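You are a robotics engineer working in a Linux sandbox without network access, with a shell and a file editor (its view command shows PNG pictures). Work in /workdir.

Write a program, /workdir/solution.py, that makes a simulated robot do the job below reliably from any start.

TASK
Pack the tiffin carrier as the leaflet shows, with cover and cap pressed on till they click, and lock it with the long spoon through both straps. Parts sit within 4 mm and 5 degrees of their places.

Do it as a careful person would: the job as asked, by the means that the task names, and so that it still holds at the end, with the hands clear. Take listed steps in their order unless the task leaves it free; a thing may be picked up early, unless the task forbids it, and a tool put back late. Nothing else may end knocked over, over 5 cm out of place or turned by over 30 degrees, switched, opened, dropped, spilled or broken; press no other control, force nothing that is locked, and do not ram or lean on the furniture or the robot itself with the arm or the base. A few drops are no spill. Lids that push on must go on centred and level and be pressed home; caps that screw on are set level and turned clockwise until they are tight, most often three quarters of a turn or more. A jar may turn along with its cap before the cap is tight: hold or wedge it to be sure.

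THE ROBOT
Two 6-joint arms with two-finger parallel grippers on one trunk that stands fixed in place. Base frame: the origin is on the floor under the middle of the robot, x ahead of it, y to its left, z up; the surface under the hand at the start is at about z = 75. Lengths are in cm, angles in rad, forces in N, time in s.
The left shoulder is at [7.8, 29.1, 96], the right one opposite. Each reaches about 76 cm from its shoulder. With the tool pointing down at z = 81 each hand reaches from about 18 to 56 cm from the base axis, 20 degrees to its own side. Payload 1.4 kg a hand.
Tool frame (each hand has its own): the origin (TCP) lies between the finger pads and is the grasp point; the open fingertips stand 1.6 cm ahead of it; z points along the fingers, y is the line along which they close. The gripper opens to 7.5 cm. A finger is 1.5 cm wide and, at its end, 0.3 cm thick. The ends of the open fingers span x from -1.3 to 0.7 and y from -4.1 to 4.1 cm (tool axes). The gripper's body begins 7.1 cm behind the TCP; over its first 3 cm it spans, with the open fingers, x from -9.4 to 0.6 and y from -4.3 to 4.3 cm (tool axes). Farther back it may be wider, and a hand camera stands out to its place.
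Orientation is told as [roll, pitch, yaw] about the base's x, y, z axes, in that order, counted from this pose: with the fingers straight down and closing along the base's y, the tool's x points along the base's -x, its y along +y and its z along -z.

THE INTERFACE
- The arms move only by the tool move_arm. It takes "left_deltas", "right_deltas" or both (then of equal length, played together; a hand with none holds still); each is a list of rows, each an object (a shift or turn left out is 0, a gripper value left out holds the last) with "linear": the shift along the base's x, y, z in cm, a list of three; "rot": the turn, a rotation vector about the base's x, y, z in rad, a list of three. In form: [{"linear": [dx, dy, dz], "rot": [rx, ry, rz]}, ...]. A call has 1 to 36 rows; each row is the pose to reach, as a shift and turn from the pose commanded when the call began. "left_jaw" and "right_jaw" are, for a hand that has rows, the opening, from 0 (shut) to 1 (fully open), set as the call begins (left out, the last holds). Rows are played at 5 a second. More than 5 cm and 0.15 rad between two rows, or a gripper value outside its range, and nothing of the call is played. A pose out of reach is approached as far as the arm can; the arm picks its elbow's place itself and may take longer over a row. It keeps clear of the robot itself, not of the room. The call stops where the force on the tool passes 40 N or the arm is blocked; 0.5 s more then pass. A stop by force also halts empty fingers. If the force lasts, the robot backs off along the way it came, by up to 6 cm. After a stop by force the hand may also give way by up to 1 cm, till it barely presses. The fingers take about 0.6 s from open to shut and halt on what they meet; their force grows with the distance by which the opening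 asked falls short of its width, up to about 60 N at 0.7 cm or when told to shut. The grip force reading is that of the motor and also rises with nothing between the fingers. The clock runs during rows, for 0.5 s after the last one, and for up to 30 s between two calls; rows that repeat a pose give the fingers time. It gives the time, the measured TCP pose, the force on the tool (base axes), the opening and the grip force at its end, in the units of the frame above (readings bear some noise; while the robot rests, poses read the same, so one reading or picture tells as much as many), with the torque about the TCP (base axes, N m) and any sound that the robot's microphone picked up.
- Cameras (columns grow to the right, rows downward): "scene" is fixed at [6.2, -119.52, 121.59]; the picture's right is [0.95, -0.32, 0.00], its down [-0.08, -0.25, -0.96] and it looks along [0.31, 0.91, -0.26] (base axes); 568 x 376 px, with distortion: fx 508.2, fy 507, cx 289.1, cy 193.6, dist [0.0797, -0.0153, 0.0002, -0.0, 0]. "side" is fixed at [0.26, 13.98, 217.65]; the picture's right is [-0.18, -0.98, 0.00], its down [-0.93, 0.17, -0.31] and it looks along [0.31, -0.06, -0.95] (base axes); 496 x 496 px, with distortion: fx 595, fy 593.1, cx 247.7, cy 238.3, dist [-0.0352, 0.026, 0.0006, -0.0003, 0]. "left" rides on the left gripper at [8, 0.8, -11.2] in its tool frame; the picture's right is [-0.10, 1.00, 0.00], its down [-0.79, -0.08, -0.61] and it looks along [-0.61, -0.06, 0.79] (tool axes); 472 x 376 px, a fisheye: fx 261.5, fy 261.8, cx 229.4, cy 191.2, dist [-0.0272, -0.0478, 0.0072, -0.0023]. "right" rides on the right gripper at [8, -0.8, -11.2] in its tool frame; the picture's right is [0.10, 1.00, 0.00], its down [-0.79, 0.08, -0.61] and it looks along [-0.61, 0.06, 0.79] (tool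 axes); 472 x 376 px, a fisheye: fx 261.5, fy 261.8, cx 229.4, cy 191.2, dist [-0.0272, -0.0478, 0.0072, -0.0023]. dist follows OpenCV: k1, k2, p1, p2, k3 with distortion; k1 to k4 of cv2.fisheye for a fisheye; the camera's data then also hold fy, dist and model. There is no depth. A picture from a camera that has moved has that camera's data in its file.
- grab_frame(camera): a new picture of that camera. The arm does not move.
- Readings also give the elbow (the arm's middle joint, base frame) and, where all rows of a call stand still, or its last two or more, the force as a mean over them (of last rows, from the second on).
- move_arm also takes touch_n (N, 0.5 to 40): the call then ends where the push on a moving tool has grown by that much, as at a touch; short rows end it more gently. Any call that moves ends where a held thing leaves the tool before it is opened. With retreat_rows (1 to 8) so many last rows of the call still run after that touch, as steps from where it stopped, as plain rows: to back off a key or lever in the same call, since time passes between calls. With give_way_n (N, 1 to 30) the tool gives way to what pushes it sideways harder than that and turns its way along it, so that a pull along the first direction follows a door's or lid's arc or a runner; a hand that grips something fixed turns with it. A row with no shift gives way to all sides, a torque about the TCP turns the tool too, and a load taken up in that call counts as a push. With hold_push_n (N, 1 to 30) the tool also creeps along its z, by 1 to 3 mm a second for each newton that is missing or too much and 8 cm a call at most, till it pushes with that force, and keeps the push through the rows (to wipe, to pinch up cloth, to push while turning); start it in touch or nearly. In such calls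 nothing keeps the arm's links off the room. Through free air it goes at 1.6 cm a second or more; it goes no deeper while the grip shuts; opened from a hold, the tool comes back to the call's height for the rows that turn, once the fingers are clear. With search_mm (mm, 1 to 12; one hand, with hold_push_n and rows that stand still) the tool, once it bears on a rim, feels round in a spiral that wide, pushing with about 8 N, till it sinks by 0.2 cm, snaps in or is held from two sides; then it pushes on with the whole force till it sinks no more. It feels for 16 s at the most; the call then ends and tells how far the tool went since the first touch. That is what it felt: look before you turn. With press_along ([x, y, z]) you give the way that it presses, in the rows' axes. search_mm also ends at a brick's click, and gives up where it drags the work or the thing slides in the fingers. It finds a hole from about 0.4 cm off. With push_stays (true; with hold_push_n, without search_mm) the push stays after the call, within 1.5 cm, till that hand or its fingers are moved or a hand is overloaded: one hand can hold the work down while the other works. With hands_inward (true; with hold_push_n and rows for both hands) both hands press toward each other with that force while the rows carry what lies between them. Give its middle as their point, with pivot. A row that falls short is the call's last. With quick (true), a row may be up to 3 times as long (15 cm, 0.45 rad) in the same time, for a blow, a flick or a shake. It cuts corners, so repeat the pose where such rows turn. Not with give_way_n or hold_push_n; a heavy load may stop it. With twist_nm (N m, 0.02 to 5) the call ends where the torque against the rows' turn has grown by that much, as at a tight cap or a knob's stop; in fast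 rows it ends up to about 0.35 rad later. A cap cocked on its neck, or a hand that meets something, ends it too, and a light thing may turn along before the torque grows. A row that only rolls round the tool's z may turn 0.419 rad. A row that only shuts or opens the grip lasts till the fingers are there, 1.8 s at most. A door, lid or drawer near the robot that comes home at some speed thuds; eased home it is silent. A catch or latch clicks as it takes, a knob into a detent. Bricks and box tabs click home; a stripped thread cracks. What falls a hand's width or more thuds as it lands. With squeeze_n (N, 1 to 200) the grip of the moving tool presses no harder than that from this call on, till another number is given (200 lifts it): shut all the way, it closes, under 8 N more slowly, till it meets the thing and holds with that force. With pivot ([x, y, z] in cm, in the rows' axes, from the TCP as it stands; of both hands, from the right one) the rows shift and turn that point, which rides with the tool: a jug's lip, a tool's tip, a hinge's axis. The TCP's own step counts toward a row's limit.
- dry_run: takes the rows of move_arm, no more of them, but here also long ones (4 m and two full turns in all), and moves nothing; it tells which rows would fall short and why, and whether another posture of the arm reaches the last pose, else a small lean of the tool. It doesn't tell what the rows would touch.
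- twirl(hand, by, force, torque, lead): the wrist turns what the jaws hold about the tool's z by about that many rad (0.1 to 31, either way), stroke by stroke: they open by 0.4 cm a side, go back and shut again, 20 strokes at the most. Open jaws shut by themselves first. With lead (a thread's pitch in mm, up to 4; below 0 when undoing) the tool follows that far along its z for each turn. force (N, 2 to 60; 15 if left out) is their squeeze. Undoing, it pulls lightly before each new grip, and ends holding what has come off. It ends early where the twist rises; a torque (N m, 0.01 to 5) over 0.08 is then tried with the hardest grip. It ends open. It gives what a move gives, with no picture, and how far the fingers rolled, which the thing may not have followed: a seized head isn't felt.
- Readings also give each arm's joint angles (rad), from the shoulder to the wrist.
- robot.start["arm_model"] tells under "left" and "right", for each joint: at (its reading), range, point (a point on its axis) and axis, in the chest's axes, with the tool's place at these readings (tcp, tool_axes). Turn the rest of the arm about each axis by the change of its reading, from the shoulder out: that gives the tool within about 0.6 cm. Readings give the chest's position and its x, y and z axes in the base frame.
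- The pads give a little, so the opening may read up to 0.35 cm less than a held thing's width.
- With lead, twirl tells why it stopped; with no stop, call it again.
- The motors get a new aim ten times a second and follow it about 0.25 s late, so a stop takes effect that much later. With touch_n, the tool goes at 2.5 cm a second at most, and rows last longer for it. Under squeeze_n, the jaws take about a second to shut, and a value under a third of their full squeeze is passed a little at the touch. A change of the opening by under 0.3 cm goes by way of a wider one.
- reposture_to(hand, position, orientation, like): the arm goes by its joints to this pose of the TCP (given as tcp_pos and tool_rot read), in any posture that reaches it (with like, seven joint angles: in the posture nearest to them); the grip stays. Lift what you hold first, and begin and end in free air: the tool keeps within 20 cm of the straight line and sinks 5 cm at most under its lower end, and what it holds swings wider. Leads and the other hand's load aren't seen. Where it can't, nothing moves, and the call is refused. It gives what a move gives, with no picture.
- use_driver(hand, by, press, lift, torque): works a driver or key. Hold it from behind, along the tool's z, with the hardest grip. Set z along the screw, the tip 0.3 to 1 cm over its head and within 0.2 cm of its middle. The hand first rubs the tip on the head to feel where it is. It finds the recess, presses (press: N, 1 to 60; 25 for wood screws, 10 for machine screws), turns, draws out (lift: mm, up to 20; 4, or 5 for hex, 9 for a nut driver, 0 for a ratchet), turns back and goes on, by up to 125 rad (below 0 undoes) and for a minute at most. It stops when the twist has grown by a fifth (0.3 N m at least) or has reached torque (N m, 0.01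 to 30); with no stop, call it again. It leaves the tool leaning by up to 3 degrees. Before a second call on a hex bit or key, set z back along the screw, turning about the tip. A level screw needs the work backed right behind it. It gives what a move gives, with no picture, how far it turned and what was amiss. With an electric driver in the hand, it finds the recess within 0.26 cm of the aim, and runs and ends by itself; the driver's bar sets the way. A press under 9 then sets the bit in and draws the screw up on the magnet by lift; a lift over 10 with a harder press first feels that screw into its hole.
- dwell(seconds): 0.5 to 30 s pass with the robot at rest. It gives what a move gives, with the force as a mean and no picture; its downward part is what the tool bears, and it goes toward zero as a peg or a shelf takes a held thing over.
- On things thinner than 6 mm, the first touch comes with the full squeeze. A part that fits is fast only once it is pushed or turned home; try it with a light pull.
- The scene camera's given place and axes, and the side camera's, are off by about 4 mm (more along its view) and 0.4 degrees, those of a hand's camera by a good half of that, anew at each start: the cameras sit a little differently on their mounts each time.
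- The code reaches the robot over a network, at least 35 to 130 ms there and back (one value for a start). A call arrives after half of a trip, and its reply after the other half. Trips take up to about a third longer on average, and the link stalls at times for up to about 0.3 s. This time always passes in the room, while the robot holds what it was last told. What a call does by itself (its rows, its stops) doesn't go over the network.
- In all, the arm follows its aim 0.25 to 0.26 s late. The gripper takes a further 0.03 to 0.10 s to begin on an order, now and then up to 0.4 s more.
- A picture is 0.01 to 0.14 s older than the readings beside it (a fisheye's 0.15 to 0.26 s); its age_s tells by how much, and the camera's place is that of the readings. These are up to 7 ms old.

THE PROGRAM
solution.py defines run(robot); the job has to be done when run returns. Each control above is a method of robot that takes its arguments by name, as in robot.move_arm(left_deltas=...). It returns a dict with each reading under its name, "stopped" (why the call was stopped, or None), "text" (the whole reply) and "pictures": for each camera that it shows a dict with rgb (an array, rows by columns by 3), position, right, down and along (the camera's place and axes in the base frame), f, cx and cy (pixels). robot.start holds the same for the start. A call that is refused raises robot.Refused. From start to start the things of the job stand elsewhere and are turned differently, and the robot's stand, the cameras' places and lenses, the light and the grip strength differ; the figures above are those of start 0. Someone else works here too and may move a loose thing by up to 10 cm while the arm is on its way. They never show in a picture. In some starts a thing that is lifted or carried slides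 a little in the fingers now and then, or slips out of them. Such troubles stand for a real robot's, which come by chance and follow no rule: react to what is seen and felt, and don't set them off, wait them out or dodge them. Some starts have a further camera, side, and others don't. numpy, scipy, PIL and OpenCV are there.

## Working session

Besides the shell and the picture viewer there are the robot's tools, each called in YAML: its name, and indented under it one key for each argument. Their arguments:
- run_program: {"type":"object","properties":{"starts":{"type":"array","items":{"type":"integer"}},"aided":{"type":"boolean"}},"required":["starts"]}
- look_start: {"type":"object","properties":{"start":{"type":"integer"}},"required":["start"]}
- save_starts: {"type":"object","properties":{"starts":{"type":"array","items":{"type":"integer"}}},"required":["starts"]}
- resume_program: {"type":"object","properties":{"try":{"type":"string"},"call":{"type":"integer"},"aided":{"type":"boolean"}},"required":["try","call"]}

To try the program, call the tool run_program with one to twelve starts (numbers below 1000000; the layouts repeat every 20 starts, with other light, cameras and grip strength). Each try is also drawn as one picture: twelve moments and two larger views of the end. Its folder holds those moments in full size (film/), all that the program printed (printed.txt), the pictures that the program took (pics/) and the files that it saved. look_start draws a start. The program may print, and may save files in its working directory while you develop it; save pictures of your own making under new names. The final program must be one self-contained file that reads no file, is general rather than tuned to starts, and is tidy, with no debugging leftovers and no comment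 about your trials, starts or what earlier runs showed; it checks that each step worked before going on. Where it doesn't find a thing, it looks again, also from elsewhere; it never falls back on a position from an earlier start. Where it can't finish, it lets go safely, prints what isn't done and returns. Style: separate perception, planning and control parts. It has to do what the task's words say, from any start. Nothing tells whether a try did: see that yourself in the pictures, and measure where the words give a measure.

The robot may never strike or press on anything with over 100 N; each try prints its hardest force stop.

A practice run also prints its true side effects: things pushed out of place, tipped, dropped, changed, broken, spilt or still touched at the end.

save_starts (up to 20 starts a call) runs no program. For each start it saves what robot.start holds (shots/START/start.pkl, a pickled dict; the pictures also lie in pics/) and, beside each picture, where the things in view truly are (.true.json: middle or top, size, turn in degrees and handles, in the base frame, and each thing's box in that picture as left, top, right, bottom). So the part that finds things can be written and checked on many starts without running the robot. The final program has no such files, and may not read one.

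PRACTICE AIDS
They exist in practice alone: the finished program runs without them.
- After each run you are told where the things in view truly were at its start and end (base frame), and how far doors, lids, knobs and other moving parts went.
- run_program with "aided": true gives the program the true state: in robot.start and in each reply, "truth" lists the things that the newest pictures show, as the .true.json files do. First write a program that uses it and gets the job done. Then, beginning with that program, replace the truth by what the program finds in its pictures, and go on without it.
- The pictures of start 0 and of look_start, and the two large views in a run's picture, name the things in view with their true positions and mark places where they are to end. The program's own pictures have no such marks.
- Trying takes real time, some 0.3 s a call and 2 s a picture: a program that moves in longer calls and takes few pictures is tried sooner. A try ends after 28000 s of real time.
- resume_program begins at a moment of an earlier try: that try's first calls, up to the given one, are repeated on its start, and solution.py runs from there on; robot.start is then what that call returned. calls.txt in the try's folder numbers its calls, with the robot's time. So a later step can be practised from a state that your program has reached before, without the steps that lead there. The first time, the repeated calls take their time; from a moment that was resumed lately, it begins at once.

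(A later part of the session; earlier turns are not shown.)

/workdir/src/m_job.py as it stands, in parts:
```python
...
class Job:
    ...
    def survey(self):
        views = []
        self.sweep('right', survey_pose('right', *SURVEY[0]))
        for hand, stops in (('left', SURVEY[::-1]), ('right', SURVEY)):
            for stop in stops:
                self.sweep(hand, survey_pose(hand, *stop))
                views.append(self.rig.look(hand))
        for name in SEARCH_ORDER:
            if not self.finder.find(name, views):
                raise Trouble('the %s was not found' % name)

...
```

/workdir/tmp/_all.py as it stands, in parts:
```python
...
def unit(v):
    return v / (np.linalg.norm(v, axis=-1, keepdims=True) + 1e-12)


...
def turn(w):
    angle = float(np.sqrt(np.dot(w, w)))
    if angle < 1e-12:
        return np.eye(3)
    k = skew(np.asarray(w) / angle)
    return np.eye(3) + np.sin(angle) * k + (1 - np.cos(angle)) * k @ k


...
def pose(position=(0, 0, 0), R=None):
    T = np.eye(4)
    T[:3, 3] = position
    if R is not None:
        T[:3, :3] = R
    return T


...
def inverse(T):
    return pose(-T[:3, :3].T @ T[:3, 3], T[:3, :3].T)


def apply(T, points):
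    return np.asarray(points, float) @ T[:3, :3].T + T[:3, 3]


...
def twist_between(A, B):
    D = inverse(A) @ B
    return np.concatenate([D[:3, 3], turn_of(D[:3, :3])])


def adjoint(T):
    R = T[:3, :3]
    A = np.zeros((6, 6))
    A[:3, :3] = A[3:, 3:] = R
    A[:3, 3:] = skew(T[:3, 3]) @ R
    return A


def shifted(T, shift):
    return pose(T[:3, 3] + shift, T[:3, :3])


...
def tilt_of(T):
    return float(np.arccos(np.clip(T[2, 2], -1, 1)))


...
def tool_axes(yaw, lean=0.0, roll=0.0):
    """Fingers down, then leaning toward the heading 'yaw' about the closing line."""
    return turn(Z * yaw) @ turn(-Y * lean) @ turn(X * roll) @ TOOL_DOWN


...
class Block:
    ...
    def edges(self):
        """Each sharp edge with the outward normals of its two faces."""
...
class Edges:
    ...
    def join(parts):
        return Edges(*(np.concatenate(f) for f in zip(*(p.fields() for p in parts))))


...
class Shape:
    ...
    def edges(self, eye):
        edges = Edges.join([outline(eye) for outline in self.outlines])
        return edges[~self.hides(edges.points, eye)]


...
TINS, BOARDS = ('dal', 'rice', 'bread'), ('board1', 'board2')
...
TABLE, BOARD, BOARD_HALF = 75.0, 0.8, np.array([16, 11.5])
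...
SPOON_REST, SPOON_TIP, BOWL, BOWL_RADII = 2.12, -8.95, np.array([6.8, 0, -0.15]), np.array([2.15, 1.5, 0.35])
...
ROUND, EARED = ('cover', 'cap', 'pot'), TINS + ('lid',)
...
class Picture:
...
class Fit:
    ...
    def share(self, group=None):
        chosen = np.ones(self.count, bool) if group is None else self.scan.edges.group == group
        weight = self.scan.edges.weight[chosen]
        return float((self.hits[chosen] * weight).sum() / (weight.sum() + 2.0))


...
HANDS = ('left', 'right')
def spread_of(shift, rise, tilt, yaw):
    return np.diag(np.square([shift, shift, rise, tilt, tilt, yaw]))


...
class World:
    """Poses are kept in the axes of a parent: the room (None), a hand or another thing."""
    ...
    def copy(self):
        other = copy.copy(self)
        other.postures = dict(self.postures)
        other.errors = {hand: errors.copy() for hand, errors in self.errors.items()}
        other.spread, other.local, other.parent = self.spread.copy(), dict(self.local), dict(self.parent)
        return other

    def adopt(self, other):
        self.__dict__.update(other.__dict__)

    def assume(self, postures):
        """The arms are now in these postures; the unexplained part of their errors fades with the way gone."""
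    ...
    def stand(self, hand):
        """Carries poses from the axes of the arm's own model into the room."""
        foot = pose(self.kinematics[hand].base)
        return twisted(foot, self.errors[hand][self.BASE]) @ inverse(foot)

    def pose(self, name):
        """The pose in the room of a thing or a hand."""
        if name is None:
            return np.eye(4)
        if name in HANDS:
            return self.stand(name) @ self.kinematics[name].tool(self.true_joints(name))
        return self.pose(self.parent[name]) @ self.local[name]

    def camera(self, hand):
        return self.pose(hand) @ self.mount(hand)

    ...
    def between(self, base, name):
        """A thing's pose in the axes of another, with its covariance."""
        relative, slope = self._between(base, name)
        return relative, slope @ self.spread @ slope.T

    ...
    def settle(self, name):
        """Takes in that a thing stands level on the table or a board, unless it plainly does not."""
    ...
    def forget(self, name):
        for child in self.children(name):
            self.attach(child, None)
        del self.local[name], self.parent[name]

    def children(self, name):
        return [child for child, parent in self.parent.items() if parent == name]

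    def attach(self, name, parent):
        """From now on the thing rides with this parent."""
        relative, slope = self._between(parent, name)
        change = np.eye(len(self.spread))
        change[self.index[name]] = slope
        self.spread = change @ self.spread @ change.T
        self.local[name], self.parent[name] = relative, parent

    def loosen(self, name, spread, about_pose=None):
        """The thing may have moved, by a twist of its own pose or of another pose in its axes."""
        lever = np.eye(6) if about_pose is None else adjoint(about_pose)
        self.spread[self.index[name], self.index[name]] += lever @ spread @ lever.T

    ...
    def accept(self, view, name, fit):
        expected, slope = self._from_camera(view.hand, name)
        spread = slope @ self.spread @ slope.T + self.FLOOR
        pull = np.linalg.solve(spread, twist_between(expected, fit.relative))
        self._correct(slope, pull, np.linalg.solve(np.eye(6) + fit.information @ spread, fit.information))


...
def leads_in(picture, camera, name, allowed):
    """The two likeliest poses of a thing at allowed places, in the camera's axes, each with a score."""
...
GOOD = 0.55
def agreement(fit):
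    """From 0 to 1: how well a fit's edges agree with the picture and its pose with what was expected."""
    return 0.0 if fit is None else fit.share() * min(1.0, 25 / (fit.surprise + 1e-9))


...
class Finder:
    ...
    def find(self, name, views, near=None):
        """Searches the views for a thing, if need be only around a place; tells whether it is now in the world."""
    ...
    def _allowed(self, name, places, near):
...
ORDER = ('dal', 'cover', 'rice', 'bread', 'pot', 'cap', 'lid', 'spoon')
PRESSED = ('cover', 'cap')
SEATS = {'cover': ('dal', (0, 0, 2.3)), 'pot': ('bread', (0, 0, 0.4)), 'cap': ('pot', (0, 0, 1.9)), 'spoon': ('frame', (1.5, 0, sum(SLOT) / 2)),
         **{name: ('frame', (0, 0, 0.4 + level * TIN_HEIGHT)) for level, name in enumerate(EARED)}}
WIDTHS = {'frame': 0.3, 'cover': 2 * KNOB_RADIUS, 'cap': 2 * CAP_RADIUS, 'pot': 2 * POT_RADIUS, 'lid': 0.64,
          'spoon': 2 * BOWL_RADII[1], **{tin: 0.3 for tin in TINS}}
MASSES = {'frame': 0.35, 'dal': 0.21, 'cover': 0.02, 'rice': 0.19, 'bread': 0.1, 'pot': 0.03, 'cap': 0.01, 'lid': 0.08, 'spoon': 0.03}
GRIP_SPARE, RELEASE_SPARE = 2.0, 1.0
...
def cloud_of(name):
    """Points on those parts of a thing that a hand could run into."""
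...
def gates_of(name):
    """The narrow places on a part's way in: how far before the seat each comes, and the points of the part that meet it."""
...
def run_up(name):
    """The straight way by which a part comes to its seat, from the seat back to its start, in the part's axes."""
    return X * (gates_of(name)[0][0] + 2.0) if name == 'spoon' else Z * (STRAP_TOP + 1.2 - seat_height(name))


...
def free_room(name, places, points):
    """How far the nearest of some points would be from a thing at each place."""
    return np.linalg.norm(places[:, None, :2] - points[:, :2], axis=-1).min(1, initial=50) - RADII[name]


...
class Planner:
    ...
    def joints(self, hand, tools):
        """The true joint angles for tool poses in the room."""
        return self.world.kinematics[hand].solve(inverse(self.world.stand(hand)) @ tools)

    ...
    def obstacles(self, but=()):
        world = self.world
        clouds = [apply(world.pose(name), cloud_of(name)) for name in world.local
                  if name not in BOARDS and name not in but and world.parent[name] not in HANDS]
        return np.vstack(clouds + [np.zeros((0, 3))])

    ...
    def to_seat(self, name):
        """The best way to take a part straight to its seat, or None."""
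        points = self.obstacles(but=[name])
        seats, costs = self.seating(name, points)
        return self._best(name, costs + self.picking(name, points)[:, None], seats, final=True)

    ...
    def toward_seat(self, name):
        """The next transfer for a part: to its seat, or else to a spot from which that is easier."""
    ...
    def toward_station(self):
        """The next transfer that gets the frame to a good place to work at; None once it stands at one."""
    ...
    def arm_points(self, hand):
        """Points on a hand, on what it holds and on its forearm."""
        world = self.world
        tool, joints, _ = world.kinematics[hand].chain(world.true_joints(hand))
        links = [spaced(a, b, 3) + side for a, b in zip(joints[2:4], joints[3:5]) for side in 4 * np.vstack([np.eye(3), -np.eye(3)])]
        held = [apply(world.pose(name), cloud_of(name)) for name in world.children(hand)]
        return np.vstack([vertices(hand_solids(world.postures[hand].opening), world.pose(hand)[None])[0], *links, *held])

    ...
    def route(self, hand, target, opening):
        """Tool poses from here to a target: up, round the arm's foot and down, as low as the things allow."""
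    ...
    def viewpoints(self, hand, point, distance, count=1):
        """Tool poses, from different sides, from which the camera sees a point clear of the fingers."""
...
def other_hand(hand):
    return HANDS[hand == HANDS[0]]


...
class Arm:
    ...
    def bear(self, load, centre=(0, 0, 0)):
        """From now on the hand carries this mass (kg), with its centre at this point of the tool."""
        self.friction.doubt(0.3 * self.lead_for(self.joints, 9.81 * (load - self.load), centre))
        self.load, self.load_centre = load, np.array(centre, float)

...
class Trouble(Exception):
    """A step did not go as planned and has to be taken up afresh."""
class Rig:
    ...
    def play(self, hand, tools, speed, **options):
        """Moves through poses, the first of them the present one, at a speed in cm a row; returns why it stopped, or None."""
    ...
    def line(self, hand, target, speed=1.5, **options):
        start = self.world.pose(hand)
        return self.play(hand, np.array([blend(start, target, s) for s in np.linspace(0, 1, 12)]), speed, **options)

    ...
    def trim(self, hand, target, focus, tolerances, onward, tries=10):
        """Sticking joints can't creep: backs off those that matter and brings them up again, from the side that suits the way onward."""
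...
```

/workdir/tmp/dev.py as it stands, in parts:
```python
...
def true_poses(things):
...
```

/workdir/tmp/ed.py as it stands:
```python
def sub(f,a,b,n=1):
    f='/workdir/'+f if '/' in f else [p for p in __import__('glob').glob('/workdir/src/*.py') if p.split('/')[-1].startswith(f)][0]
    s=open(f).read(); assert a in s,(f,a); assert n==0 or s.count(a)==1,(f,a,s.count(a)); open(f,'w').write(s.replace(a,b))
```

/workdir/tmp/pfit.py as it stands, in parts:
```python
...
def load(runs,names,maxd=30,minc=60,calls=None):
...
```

View /workdir/runs/018_start9/pics/000_side.png

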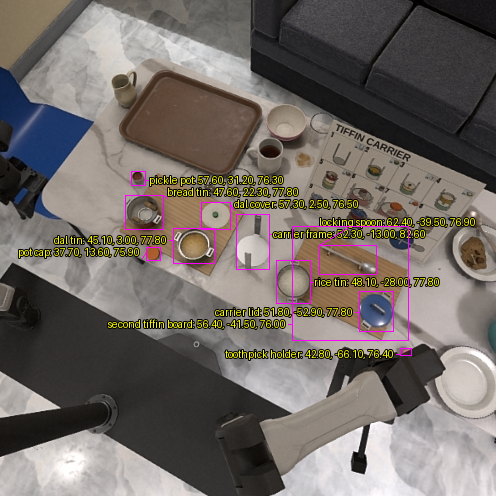

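```bash
cd /workdir/tmp && python3 - <<'EOF'
from ed import sub
sub('i','''    def viewpoints(self, hand, point, distance, count=1):
        """Tool poses, from different sides, from which the camera sees a point clear of the fingers."""''','''    def viewpoints(self, hand, point, distance, count=1, across=0 * X, shunned=np.zeros((0, 3))):
        """Tool poses, from different sides, from which the camera sees a point clear of the fingers, if possible across a direction."""''')
sub('i',"""            costs.append(0.2 * abs(yaw) + 0.2 * farther + lean)
""","""            level = np.linalg.norm(across) * 3 * (0.7 - lean)
            costs.append(0.2 * abs(yaw) + 0.2 * farther + lean + level + 4 * (turn(Z * (outward + yaw))[:, 0] @ across) ** 2)
""")
sub('i',"""        points = np.vstack([self.obstacles(), self.arm_points(other_hand(hand))])
        costs = costs +""","""        points = np.vstack([self.obstacles(), self.arm_points(other_hand(hand)), shunned])
        costs = costs +""")
sub('g','''    def find(self, name, views, near=None):
        """Searches the views for a thing, if need be only around a place; tells whether it is now in the world."""
        world, now = self.world, dict(self.world.postures)
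        if name in world.local:
            world.forget(name)
        leads = []
        for view in views:
            world.assume(view.postures)
            found = leads_in(view.picture, world.camera(view.hand), name, lambda places: self._allowed(name, places, near))
''','''    def find(self, name, views, near=None, floor=None):
        """Searches the views for a thing, if need be only around a place or at a height; tells whether it was found."""
        world, leads = self.world.copy(), []
        if floor is None:
            floor = TABLE + (0 if name in BOARDS else SPOON_REST if name == 'spoon' else BOARD / 2)
        for view in views:
            world.assume(view.postures)
            found = leads_in(view.picture, world.camera(view.hand), name, floor, lambda places: self._allowed(name, places, near))
''')
sub('g','''        if best is not None:
            world.adopt(best)
            world.settle(name)
        world.assume(now)
        self.evidence = most
        return best is not None
''','''        if best is not None:
            best.settle(name)
            best.assume(self.world.postures)
            self.world.adopt(best)
        return best is not None
''')
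sub('g','''            if (other in BOARDS) == (name in BOARDS) and other != 'spoon' and world.parent[other] is None:
''','''            if (other in BOARDS) == (name in BOARDS) and other not in ('spoon', name) and world.parent[other] is None and near is None:
''')
sub('g','''def leads_in(picture, camera, name, allowed):''','''def leads_in(picture, camera, name, floor, allowed):''')
sub('g','''    floor = TABLE + (0 if name in BOARDS else SPOON_REST if name == 'spoon' else BOARD / 2)
    points, normals''','''    points, normals''')
sub('f','''    def forget(self, name):
        for child in self.children(name):
            self.attach(child, None)
        del self.local[name], self.parent[name]

''','')
EOF
cat > /workdir/src/m_watch.py <<'EOF'


# ======================================================================================
# Control 3: keeping track of the things.
# ======================================================================================

SURVEY = [(24, 46, 103, 0.2, 0.12), (36, 38, 102, 0.0, 0.5), (26, 20, 103, 0.1, 0.1), (35, 10, 102, -0.15, 0.5), (27, 6, 102, -0.6, 0.15)]
SEARCH_ORDER = BOARDS + ('lid', 'cap', 'dal', 'rice', 'bread', 'cover', 'pot', 'frame', 'spoon')


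def survey_pose(hand, x, y, z, yaw, lean):
    side = 1 if hand == 'left' else -1
    return pose((x, side * y, z), tool_axes(side * yaw, lean))


class Watch:
    def __init__(self, rig):
        self.rig, self.world, self.planner, self.finder = rig, rig.world, rig.planner, Finder(rig.world)
        self.lost = set()

    def park(self, hand):
        target = survey_pose(hand, *SURVEY[0])
        if np.linalg.norm((self.world.pose(hand) - target)[:3, 3]) > 5:
            self.rig.travel(hand, target)

    def survey(self, shift=0.0):
        """Views of the whole work place from high above it."""
        views = []
        self.rig.sweep('right', survey_pose('right', *SURVEY[0]))
        for hand, stops in (('left', SURVEY[::-1]), ('right', SURVEY)):
            for x, y, z, yaw, lean in stops:
                self.rig.sweep(hand, survey_pose(hand, x + shift, y, z, yaw, lean + 0.03 * shift))
                views.append(self.rig.look(hand))
        return views

    def discover(self):
        views = []
        for shift in (0, 3, -3):
            views += self.survey(shift)
            for name in SEARCH_ORDER:
                if name not in self.world.local and not self.finder.find(name, views) and name in BOARDS:
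                    break
            if len(self.world.local) == len(SEARCH_ORDER):
                return
            self.rig.sweep('right', survey_pose('right', *SURVEY[0]))
        raise Trouble('not found: ' + ', '.join(name for name in SEARCH_ORDER if name not in self.world.local))

    def track(self, view, name):
        """Fits a thing where it is expected, or near there if that is plainly better; returns the agreement, None if out of sight."""
        world = self.world
        fit = world.fit(view, name)
        if fit is None:
            return None
        for size in (0.25, 0.8):
            if agreement(fit) > 0.86 or world.parent[name] not in (None, *HANDS):
                break
            trial = world.copy()
            trial.shake(name, size)
            wider = trial.fit(view, name)
            if agreement(wider) > max(agreement(fit) + 0.08, 0.68) and wider.count > 0.7 * fit.count:
                world.adopt(trial)
                fit = wider
        if agreement(fit) > GOOD:
            world.accept(view, name, fit)
        return agreement(fit)

    def observe(self, view, names):
        """Follows the named things closely and the others as far as they agree; returns the agreements of the named ones."""
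        world = self.world
        agreements = [self.track(view, name) or 0.0 for name in names]
        for name in [name for name in world.local if name not in names and name not in self.lost]:
            fit = world.fit(view, name)
            if agreement(fit) > 0.7:
                world.accept(view, name, fit)
            elif fit and fit.share() < 0.4 and fit.count > 60 and world.parent[name] is None and name not in BOARDS + ('frame',):
                if not self.finder.find(name, [view], world.pose(name)[:3, 3]):
                    self.lost.add(name)
        return agreements

    def glance(self, hands, *names):
        """Looks with these hands; returns the named things that none of them saw."""
        best = np.max([self.observe(self.rig.look(hand), names) for hand in hands], 0)
        return [name for name, value in zip(names, best) if value <= GOOD]

    def views_of(self, point, distance, count):
        """Views of a point from different sides, one after the other, by the nearer free hand first."""
        free = [hand for hand in HANDS if not self.world.children(hand)]
        for hand in sorted(free, key=lambda h: np.linalg.norm(self.world.kinematics[h].base - point)):
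            if other_hand(hand) in free:
                self.park(other_hand(hand))
            for tool in self.planner.viewpoints(hand, point, distance, count):
                if self.planner.route(hand, tool, self.rig.arms[hand].opening) is not None:
                    self.rig.travel(hand, tool)
                    yield self.rig.look(hand)

    def locate(self, name):
        """Looks for a thing that is not where it was, first around there and then everywhere."""
        place, views = self.world.pose(name)[:3, 3], []
        for view in self.views_of(place, 28, 2):
            views.append(view)
            if self.finder.find(name, views, place):
                return self.lost.discard(name)
        for hand in HANDS:
            self.park(hand)
        if not self.finder.find(name, views + self.survey()):
            raise Trouble('the %s was not found' % name)
        self.lost.discard(name)
EOF
cat > /workdir/src/n_fitting.py <<'EOF'


# ======================================================================================
# Control 4: bringing a held part to its seat, by sight.
# ======================================================================================

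class Fitting:
    STRIDE, SHORT, DEEP, TRIES = 3.5, 0.5, 0.9, 6
    FORCES = (7, 13, 20, 27)

    def __init__(self, watch, transfer):
        self.watch, self.rig, self.world = watch, watch.rig, watch.world
        self.name, self.hand, self.base = transfer.name, transfer.hand, SEATS[transfer.name][0]
        self.seat = inverse(self.world.pose(self.base)) @ transfer.goal
        self.way, self.length = unit(run_up(self.name)), float(np.linalg.norm(run_up(self.name)))
        self.eyes = [self.hand]

    def aim(self, distance):
        """The tool's pose that has the part this far before its seat."""
        return self.world.pose(self.base) @ self.seat @ pose(self.way * distance) @ inverse(self.world.local[self.name])

    def misses(self, points):
        """How far some points of the part are from their places."""
        return apply(inverse(self.world.pose(self.base) @ self.seat) @ self.world.pose(self.name), points) - points

    def ahead(self, points=np.zeros((1, 3))):
        return float((self.misses(points) @ self.way).max())

    def on_the_way(self):
        miss = self.misses(np.zeros(3))
        return np.linalg.norm(miss - self.ahead() * self.way) < 1.5 and -1 < self.ahead() < self.length

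    def look(self):
        unseen = self.watch.glance(self.eyes, *dict.fromkeys((self.name, 'frame', self.base)))
        if self.name in unseen:
            raise Trouble('the %s is not seen in the hand' % self.name)
        return not {'frame', self.base} <= set(unseen)

    def move(self, distance, speed=0.6):
        touching = distance < gates_of(self.name)[0][0]
        stopped = self.rig.line(self.hand, self.aim(distance), speed, free=not touching)
        if stopped:
            raise Trouble(stopped)
        if touching:
            self.world.shake('frame', 0.04)
            self.world.shake(self.name, 0.04)
        self.look()

    def advance(self, distance):
        for step in np.linspace(self.ahead(), distance, int(abs(self.ahead() - distance) / self.STRIDE) + 2)[1:]:
            self.move(step)
            if self.ahead() > step + 1.0:
                raise Trouble('the %s is held up' % self.name)

    def pass_gate(self, gate, points):
        """Lines up before a narrow place and goes in; backs off and lines up again if the part is held up."""
        if self.ahead(points) < gate - 0.35:
            return
        if self.name == 'spoon':
            tolerances = (0.3, 0.1, 0.05, 0.06, 0.02, 0.02)
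        else:
            tolerances = (0.06, 0.06, 0.3, 0.025, 0.025, 0.5) if self.name in ROUND else (0.05, 0.15, 0.3, 0.03, 0.02, 0.03)
        for _ in range(self.TRIES):
            self.advance(gate + self.SHORT)
            for _ in range(3):
                focus = self.world.local[self.name] @ pose(points.mean(0))
                onward = -(self.world.pose(self.name)[:3, :3] @ self.way)
                if not self.rig.trim(self.hand, self.aim(gate + self.SHORT), focus, tolerances, onward):
                    break
                self.look()
            self.move(max(gate - self.DEEP, -0.3), 0.35)
            if self.ahead(points) < gate - 0.35:
                return
        raise Trouble('the %s does not go in' % self.name)

    def press(self):
        """Presses ever harder till the part clicks, then eases off."""
        arm, centre = self.rig.arms[self.hand], self.world.local[self.name][:3, 3]
        for force in self.FORCES:
            if arm.clicked or self.rig.press(self.hand, force, centre):
                break
        if not arm.astray:
            self.rig.press(self.hand, 1.0, centre)
        if not arm.clicked:
            raise Trouble('the %s did not click' % self.name)

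    def bring_in(self):
        rig, arm = self.rig, self.rig.arms[self.hand]
        if not self.on_the_way():
            rig.travel(self.hand, self.aim(self.length))
            self.world.shake(self.name, 0.08)
            self.world.shake('frame', 0.04)
        if self.name == 'spoon':
            self.post_lookout()
        if not self.look():
            self.watch.lost.add('frame')
            raise Trouble('the carrier is not where it was')
        arm.clicked = False
        for gate, points in gates_of(self.name):
            self.pass_gate(gate, points)
        if self.ahead() > 1.0:
            self.advance(0.6)
        if self.name == 'spoon':
            for _ in range(self.TRIES):
                if abs(self.ahead()) > 0.12:
                    self.move(0, 0.35)
            return
        arm.bear(0.0)
        self.move(-0.3, 0.35)
        if self.ahead() > 0.35:
            raise Trouble('the %s does not go home' % self.name)
        if self.name in PRESSED:
            self.press()

    def post_lookout(self):
        """Has the other hand's camera watch the slots from the side."""
        world, planner, other = self.world, self.rig.planner, other_hand(self.hand)
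        seat = world.pose(self.base) @ self.seat
        swept = np.vstack([planner.arm_points(self.hand) - seat[:3, 0] * gone for gone in np.linspace(0, self.ahead(), 4)])
        for tool in planner.viewpoints(other, seat[:3, 3], 21, 3, seat[:3, 0], swept):
            if planner.route(other, tool, self.rig.arms[other].opening) is not None:
                self.rig.travel(other, tool)
                self.eyes = [other, self.hand]
                return
EOF
rm /workdir/src/m_job.py; cat > /workdir/src/o_job.py <<'EOF'


# ======================================================================================
# The job.
# ======================================================================================

class Job:
    ATTEMPTS = 8

    def __init__(self, robot):
        self.rig = Rig(robot)
        self.world, self.planner, self.watch = self.rig.world, self.rig.planner, Watch(self.rig)
        self.done, self.fitting = [], None

    def confirm(self, hand, name):
        self.world.shake(name, 0.08)
        if self.watch.glance([hand], name):
            self.watch.lost.add(name)
            raise Trouble('the %s is not where it was' % name)

    def pick(self, transfer):
        rig, world, name, hand, grip = self.rig, self.world, transfer.name, transfer.hand, transfer.grip

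        def above(height):
            return world.pose(name) @ pose(Z * height) @ grip
        self.watch.park(other_hand(hand))
        clear = cloud_of(name)[:, 2].max() - apply(grip, (0.7, 0, 1.6))[2] + 0.8
        rig.travel(hand, above(max(Planner.HOVER, clear + 1)), WIDTHS[name] + GRIP_SPARE)
        self.confirm(hand, name)
        rig.go(hand, above(clear))
        self.confirm(hand, name)
        rig.trim(hand, above(clear), np.eye(4), (0.15, 0.1, 0.3, 0.03, 0.03, 0.02), -Z)
        rig.go(hand, above(0.9), 0.8)
        rig.go(hand, above(0), 0.5)
        rig.grip(hand, 0)
        if not 0.12 < rig.arms[hand].opening < WIDTHS[name] + 0.5:
            self.watch.lost.add(name)
            raise Trouble('the fingers missed the %s' % name)
        world.attach(name, hand)
        world.shake(name, 0.15)
        rig.arms[hand].bear(MASSES[name], apply(world.local[name], Z))
        rig.go(hand, shifted(world.pose(hand), Z * (1.2 if name == 'frame' else 2.5)), 0.8)
        if self.watch.glance([hand], name):
            raise Trouble('the %s is not seen in the hand' % name)

    def release(self, hand, name, parent):
        rig, world = self.rig, self.world
        world.attach(name, parent)
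        rig.arms[hand].bear(0.0)
        rig.grip(hand, WIDTHS[name] + RELEASE_SPARE)
        world.shake(name, 0.1)

    def set_down(self, transfer):
        rig, world, name, hand = self.rig, self.world, transfer.name, transfer.hand

        def above(height):
            return shifted(transfer.goal, Z * height) @ inverse(world.local[name])
        rig.travel(hand, above(1.5))
        self.watch.glance([hand], name)
        if free_room(name, transfer.goal[None, :3, 3], self.planner.obstacles())[0] < 0.5:
            raise Trouble('the spot for the %s is no longer free' % name)
        rig.go(hand, above(0.3), 0.5)
        rig.arms[hand].bear(0.0)
        rig.go(hand, above(-0.3), 0.4, free=False)
        self.release(hand, name, None)
        rig.go(hand, shifted(world.pose(hand), Z * Planner.HOVER))
        self.confirm(hand, name)
        world.settle(name)

    def seat(self, transfer):
        rig, world, name, hand = self.rig, self.world, transfer.name, transfer.hand
        self.fitting = Fitting(self.watch, transfer)
        self.fitting.bring_in()
        self.release(hand, name, self.fitting.base)
        self.watch.glance(self.fitting.eyes, name, 'frame')
        rig.go(hand, shifted(world.pose(hand), Z * (4.0 if name == 'spoon' else self.fitting.length)), 1.0)
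        self.watch.glance(self.fitting.eyes, name, 'frame')
        self.fitting = None

    def carry_out(self, transfer):
        if transfer is None:
            raise Trouble('no way to do it was found')
        if self.world.parent[transfer.name] not in HANDS:
            self.pick(transfer)
            if transfer.final:
                transfer = self.planner.to_seat(transfer.name)
        if transfer.final:
            self.seat(transfer)
        else:
            self.set_down(transfer)

    def place_frame(self):
        for _ in range(3):
            transfer = self.planner.toward_station()
            if transfer is None:
                return
            self.carry_out(transfer)
            if transfer.name == 'frame':
                return

    def pack(self, name):
        for _ in range(3):
            transfer = self.planner.toward_seat(name)
            self.carry_out(transfer)
            if transfer.final:
                return
EOF
python3 - <<'EOF'
from ed import sub
sub('f','''    def loosen(self, name, spread, about_pose=None):
        """The thing may have moved, by a twist of its own pose or of another pose in its axes."""
        lever = np.eye(6) if about_pose is None else adjoint(about_pose)
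        self.spread[self.index[name], self.index[name]] += lever @ spread @ lever.T
''','''    def shake(self, name, size):
        """The thing may have slid or rocked by about this many cm, in the fingers or on what it stands on."""
        if self.parent[name] in HANDS:
            lever = adjoint(inverse(self.local[name]))
            spread = lever @ spread_of(size, size, size / 4, size / 4) @ lever.T
        else:
            spread = spread_of(size, size / 3, size / 12, size / 5)
        self.spread[self.index[name], self.index[name]] += spread
''')
sub('l','''    def travel(self''','''    def go(self, hand, target, speed=1.5, **options):
        stopped = self.line(hand, target, speed, **options)
        if stopped:
            raise Trouble(stopped)

    def sweep(self, hand, target):
        """Moves high above everything, where no route is needed."""
        start, end = (self.planner.joints(hand, tool) for tool in (self.world.pose(hand), target))
        self.play(hand, self.world.stand(hand) @ self.world.kinematics[hand].tool(np.linspace(start, end, 12)), 3.2)

    def travel(self''')
sub('l','''from the side that suits the way onward."""''','''from the side that suits the way onward.
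        Tells whether the hand had to move."""''')
sub('l',"        return float(np.linalg.norm(miss))","        return attempt > 0")
EOF
cat > harness.py <<'EOF'
from dev import *
import dev, traceback
class Spy:
    def __init__(s,robot,base=0):
        s.r=robot; s.n=base; s.start=robot.start; s.Refused=robot.Refused; s.truth={}; s.log=open('calls.log','a'); s.pics=0
    def __getattr__(s,k):
        f=getattr(s.r,k)
        def g(**kw):
            s.n+=1; r=f(**kw)
            if r.get('truth'):
                tr=r['truth']; s.things=tr['things'] if isinstance(tr,dict) else tr; s.truth=true_poses(s.things)
            if k=='grab_frame': s.pics+=1
            else:
                h='left' if 'left_deltas' in kw or kw.get('hand')=='left' else 'right'
                snd=[l for l in r['text'].split('\n') if l.strip() and not l.startswith(('time_s','left','right','chest','truth'))]
                print(s.n,k[:4],h[0],len(kw.get(h+'_deltas',[])),{a:b for a,b in kw.items() if 'deltas' not in a and b is not None} or '',r[h+'_tcp_pos'],r[h+'_force'],r[h+'_opening'],snd or '',file=s.log,flush=True)
            s.last=r
            return r
        return g
    def __reduce__(s): return (dict,())
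SPY=None; JOB=None
def log(*a): print(*a,file=SPY.log,flush=True)
_fit=World.fit; _obs=Watch.observe
def observe(self,view,names):
    fits={}; tried={}
    def rec(w,v,n):
        f=_fit(w,v,n)
        if f is not None and (n not in fits or agreement(f)>agreement(fits[n])+.08): fits[n]=f; tried[n]=tried.get(n,-1)+1
        return f
    World.fit=rec
    try: q=_obs(self,view,names)
    finally: World.fit=_fit
    W=self.world; s=''
    for n,f in fits.items(): s+=' %s%s %.2f/%d/%.0f'%(n,'*'*tried[n],f.share(),f.count,f.surprise)
    log(SPY.n,'look',view.hand[0],s)
    os.makedirs('dbg',exist_ok=True)
    pickle.dump((view.hand,view.picture.data,{n:(f.relative,f.scan.edges.points,f.hits) for n,f in fits.items()},{n:W.pose(n) for n in list(W.local)+list(HANDS)},W.camera(view.hand),getattr(SPY,'things',None),view.postures),open('dbg/%03d.pkl'%SPY.n,'wb'))
    return q
Watch.observe=observe
_pi=Picture.__init__
def pinit(self,camera,data): _pi(self,camera,data); self.data=data
Picture.__init__=pinit
def after(cls,meth,fn):
    old=getattr(cls,meth)
    def new(self,*a,**k):
        r=old(self,*a,**k); fn(self,r,*a); return r
    setattr(cls,meth,new)
def before(cls,meth,fn):
    old=getattr(cls,meth)
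    def new(self,*a,**k):
        fn(self,*a); return old(self,*a,**k)
    setattr(cls,meth,new)
def state(F,r=None):
    rel,sp=F.world.between(F.base,F.name); k=[1,1,1,100,100,100]
    log('      ',F.name,twist_between(F.seat,rel)*k,'sd',np.sqrt(np.diag(sp))*k,('tip',F.misses(SPOON_TIP*X)) if F.name=='spoon' else '')
after(Fitting,'look',state)
before(Job,'pick',lambda J,t:log('== pick',t.name,t.hand,'%.1f'%t.cost,'final' if t.final else t.goal[:3,3]))
after(Job,'pick',lambda J,r,t:(log('   held',twist_between(inverse(t.grip),J.world.local[t.name])),checkpoint(J,t=t)))
after(Job,'seat',lambda J,r,t:log('== seated',t.name,J.world.local[t.name][:3,3],'%.3f'%tilt_of(J.world.local[t.name]),SPY.truth.get(t.name,[np.eye(4)])[0][:3,3]-SPY.truth.get('frame',[np.eye(4)])[0][:3,3]))
after(Job,'carry_out',lambda J,r,t:checkpoint(J))
after(Finder,'find',lambda F,r,n,*a:log('== find',n,r,F.world.pose(n)[:3,3] if r else '') if len(F.world.local)==11 or not r else None)
_ti=Trouble.__init__
def tinit(self,*a): _ti(self,*a); log('!! TROUBLE',*a)
Trouble.__init__=tinit
def checkpoint(job,**extra):
    os.makedirs('ck',exist_ok=True); pickle.dump((job,extra),open('ck/%03d.pkl'%SPY.n,'wb')); log('[ck %d]'%SPY.n)
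def begin(robot,resume=None):
    global SPY
    if resume is None:
        SPY=Spy(robot); return Job(SPY),{}
    run,n=resume; SPY=Spy(robot,n)
    job,extra=pickle.load(open('/workdir/runs/%s/ck/%03d.pkl'%(run,n),'rb')); job.rig.robot=SPY
    for a in job.rig.arms.values(): a.robot=SPY
    return job,extra
def spy(): return SPY
EOF
cat > /workdir/solution.py <<'EOF'
import sys; sys.path.insert(0,'/workdir/tmp')
from harness import *
def run(robot):
    job,_=begin(robot)
    try:
        job.watch.discover(); checkpoint(job)
        job.place_frame()
        for name in ORDER: job.pack(name)
    except Trouble as t: print('trouble',t)
EOF
python3 -c "import harness"
```

```text
(no output)
```

run_program:
  starts: [23,21]
  aided: true

```text
start 23: the program ran to its end; ended at 380 s after 176 calls; force stops 0; side effects: tf leaflet is still touched; picture: runs/019_start23/film.png
truly, at the start (base frame, cm): carrier frame middle [42.2, 3.1, 82.6], turned -89.0 degrees; dal tin middle [40.1, 19.0, 77.8], turned 94.0 degrees; rice tin middle [31.3, -12.8, 77.8], turned -74.0 degrees; bread tin middle [30.1, 39.0, 77.8], turned -90.0 degrees; pickle pot middle [24.7, 28.9, 77.1], turned -159.0 degrees; carrier lid middle [31.3, -33.6, 77.8], turned 30.0 degrees; locking spoon middle [46.2, -21.3, 76.9], turned -84.0 degrees; dal cover middle [40.9, 33.3, 76.5], turned 178.0 degrees; pot cap middle [29.3, 3.8, 75.5], turned 52.0 degrees; second tiffin board middle [40.5, -24.0, 76.0], turned -84.0 degrees; first tiffin board middle [35.8, 31.0, 75.4], turned -90.0 degrees; tumbler middle [53.0, 19.5, 79.6], turned -90.0 degrees; teaspoon middle [49.5, 33.0, 75.7], turned -84.0 degrees; leaflet middle [66.0, -21.5, 88.3], turned -90.0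 degrees; toothpick holder middle [27.8, -46.1, 76.4], turned -46.0 degrees; mug middle [66.5, 17.5, 79.7], turned 110.0 degrees
truly, at the end (base frame, cm): carrier frame middle [42.1, 3.1, 82.6], turned -89.0 degrees; dal tin middle [42.0, 3.2, 77.4], turned 91.0 degrees; rice tin middle [42.0, 3.1, 81.4], turned -89.0 degrees; bread tin middle [42.0, 3.2, 85.4], turned 91.0 degrees; pickle pot middle [24.7, 28.9, 77.1], turned -159.0 degrees; carrier lid middle [31.3, -33.6, 77.8], turned 30.0 degrees; locking spoon middle [46.2, -21.3, 76.9], turned -84.0 degrees; dal cover middle [42.0, 3.2, 78.4], turned -91.0 degrees; pot cap middle [29.3, 3.8, 75.5], turned 52.0 degrees; leaflet middle [66.9, -21.5, 88.3], turned -90.0 degrees; second tiffin board middle [40.5, -24.0, 76.0], turned -84.0 degrees; bread crumb middle [59.8, 4.7, 75.2], turned 60.0 degrees; bread crumb middle [61.0, 5.0, 75.2], turned -90.0 degrees; bread crumb middle [61.7, 6.1, 75.2], turned 10.0 degrees; salt shaker middle [86.0, -5.0, 79.4], turned -90.0 degrees; tumbler middle [83.5, 5.0, 79.6], turned -90.0 degrees
trouble the pot is not where it was

start 21: the program ran to its end; ended at 71 s after 23 calls; force stops 0; side effects: none; picture: runs/019_start21/film.png
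truly, at the start (base frame, cm): carrier frame middle [44.0, -6.3, 82.6], turned 14.0 degrees; dal tin middle [40.1, 13.0, 77.8], turned -90.0 degrees; rice tin middle [36.5, -22.6, 77.8], turned 155.0 degrees; bread tin middle [37.9, 31.3, 77.8], turned 144.0 degrees; pickle pot middle [51.1, 27.9, 77.1], turned -116.0 degrees; carrier lid middle [38.9, -42.0, 77.8], turned -24.0 degrees; locking spoon middle [52.9, -31.0, 76.9], turned -87.0 degrees; dal cover middle [52.3, 12.5, 76.5], turned -90.0 degrees; pot cap middle [50.1, 37.7, 76.1], turned -169.0 degrees; first tiffin board middle [45.8, 21.0, 75.4], turned -90.0 degrees; second tiffin board middle [47.0, -33.2, 76.0], turned -87.0 degrees; teaspoon middle [59.5, 23.0, 75.7], turned -84.0 degrees; tumbler middle [63.0, 9.5, 79.6], turned -90.0 degrees
truly, at the end (base frame, cm): carrier frame middle [53.1, -7.7, 82.6], turned 14.0 degrees; dal tin middle [40.1, 13.0, 77.8], turned -90.0 degrees; rice tin middle [36.5, -22.6, 77.8], turned 155.0 degrees; bread tin middle [37.9, 31.3, 77.8], turned 144.0 degrees; pickle pot middle [51.1, 27.9, 77.1], turned -116.0 degrees; carrier lid middle [38.9, -42.0, 77.8], turned -24.0 degrees; locking spoon middle [52.9, -31.0, 76.9], turned -87.0 degrees; dal cover middle [52.3, 12.5, 76.5], turned -90.0 degrees; pot cap middle [50.1, 37.7, 76.1], turned -169.0 degrees; second tiffin board middle [47.0, -33.2, 76.0], turned -87.0 degrees; tumbler middle [63.0, 9.5, 79.6], turned -90.0 degrees; first tiffin board middle [45.8, 21.0, 75.4], turned -90.0 degrees; bread crumb middle [69.8, -5.3, 75.2], turned 60.0 degrees; bread crumb middle [71.0, -5.0, 75.2], turned -90.0 degrees; bread crumb middle [71.4, -6.3, 75.2], turned -40.0 degrees; bread crumb middle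 [71.7, -3.9, 75.2], turned 10.0 degrees
trouble the frame is not where it was
```

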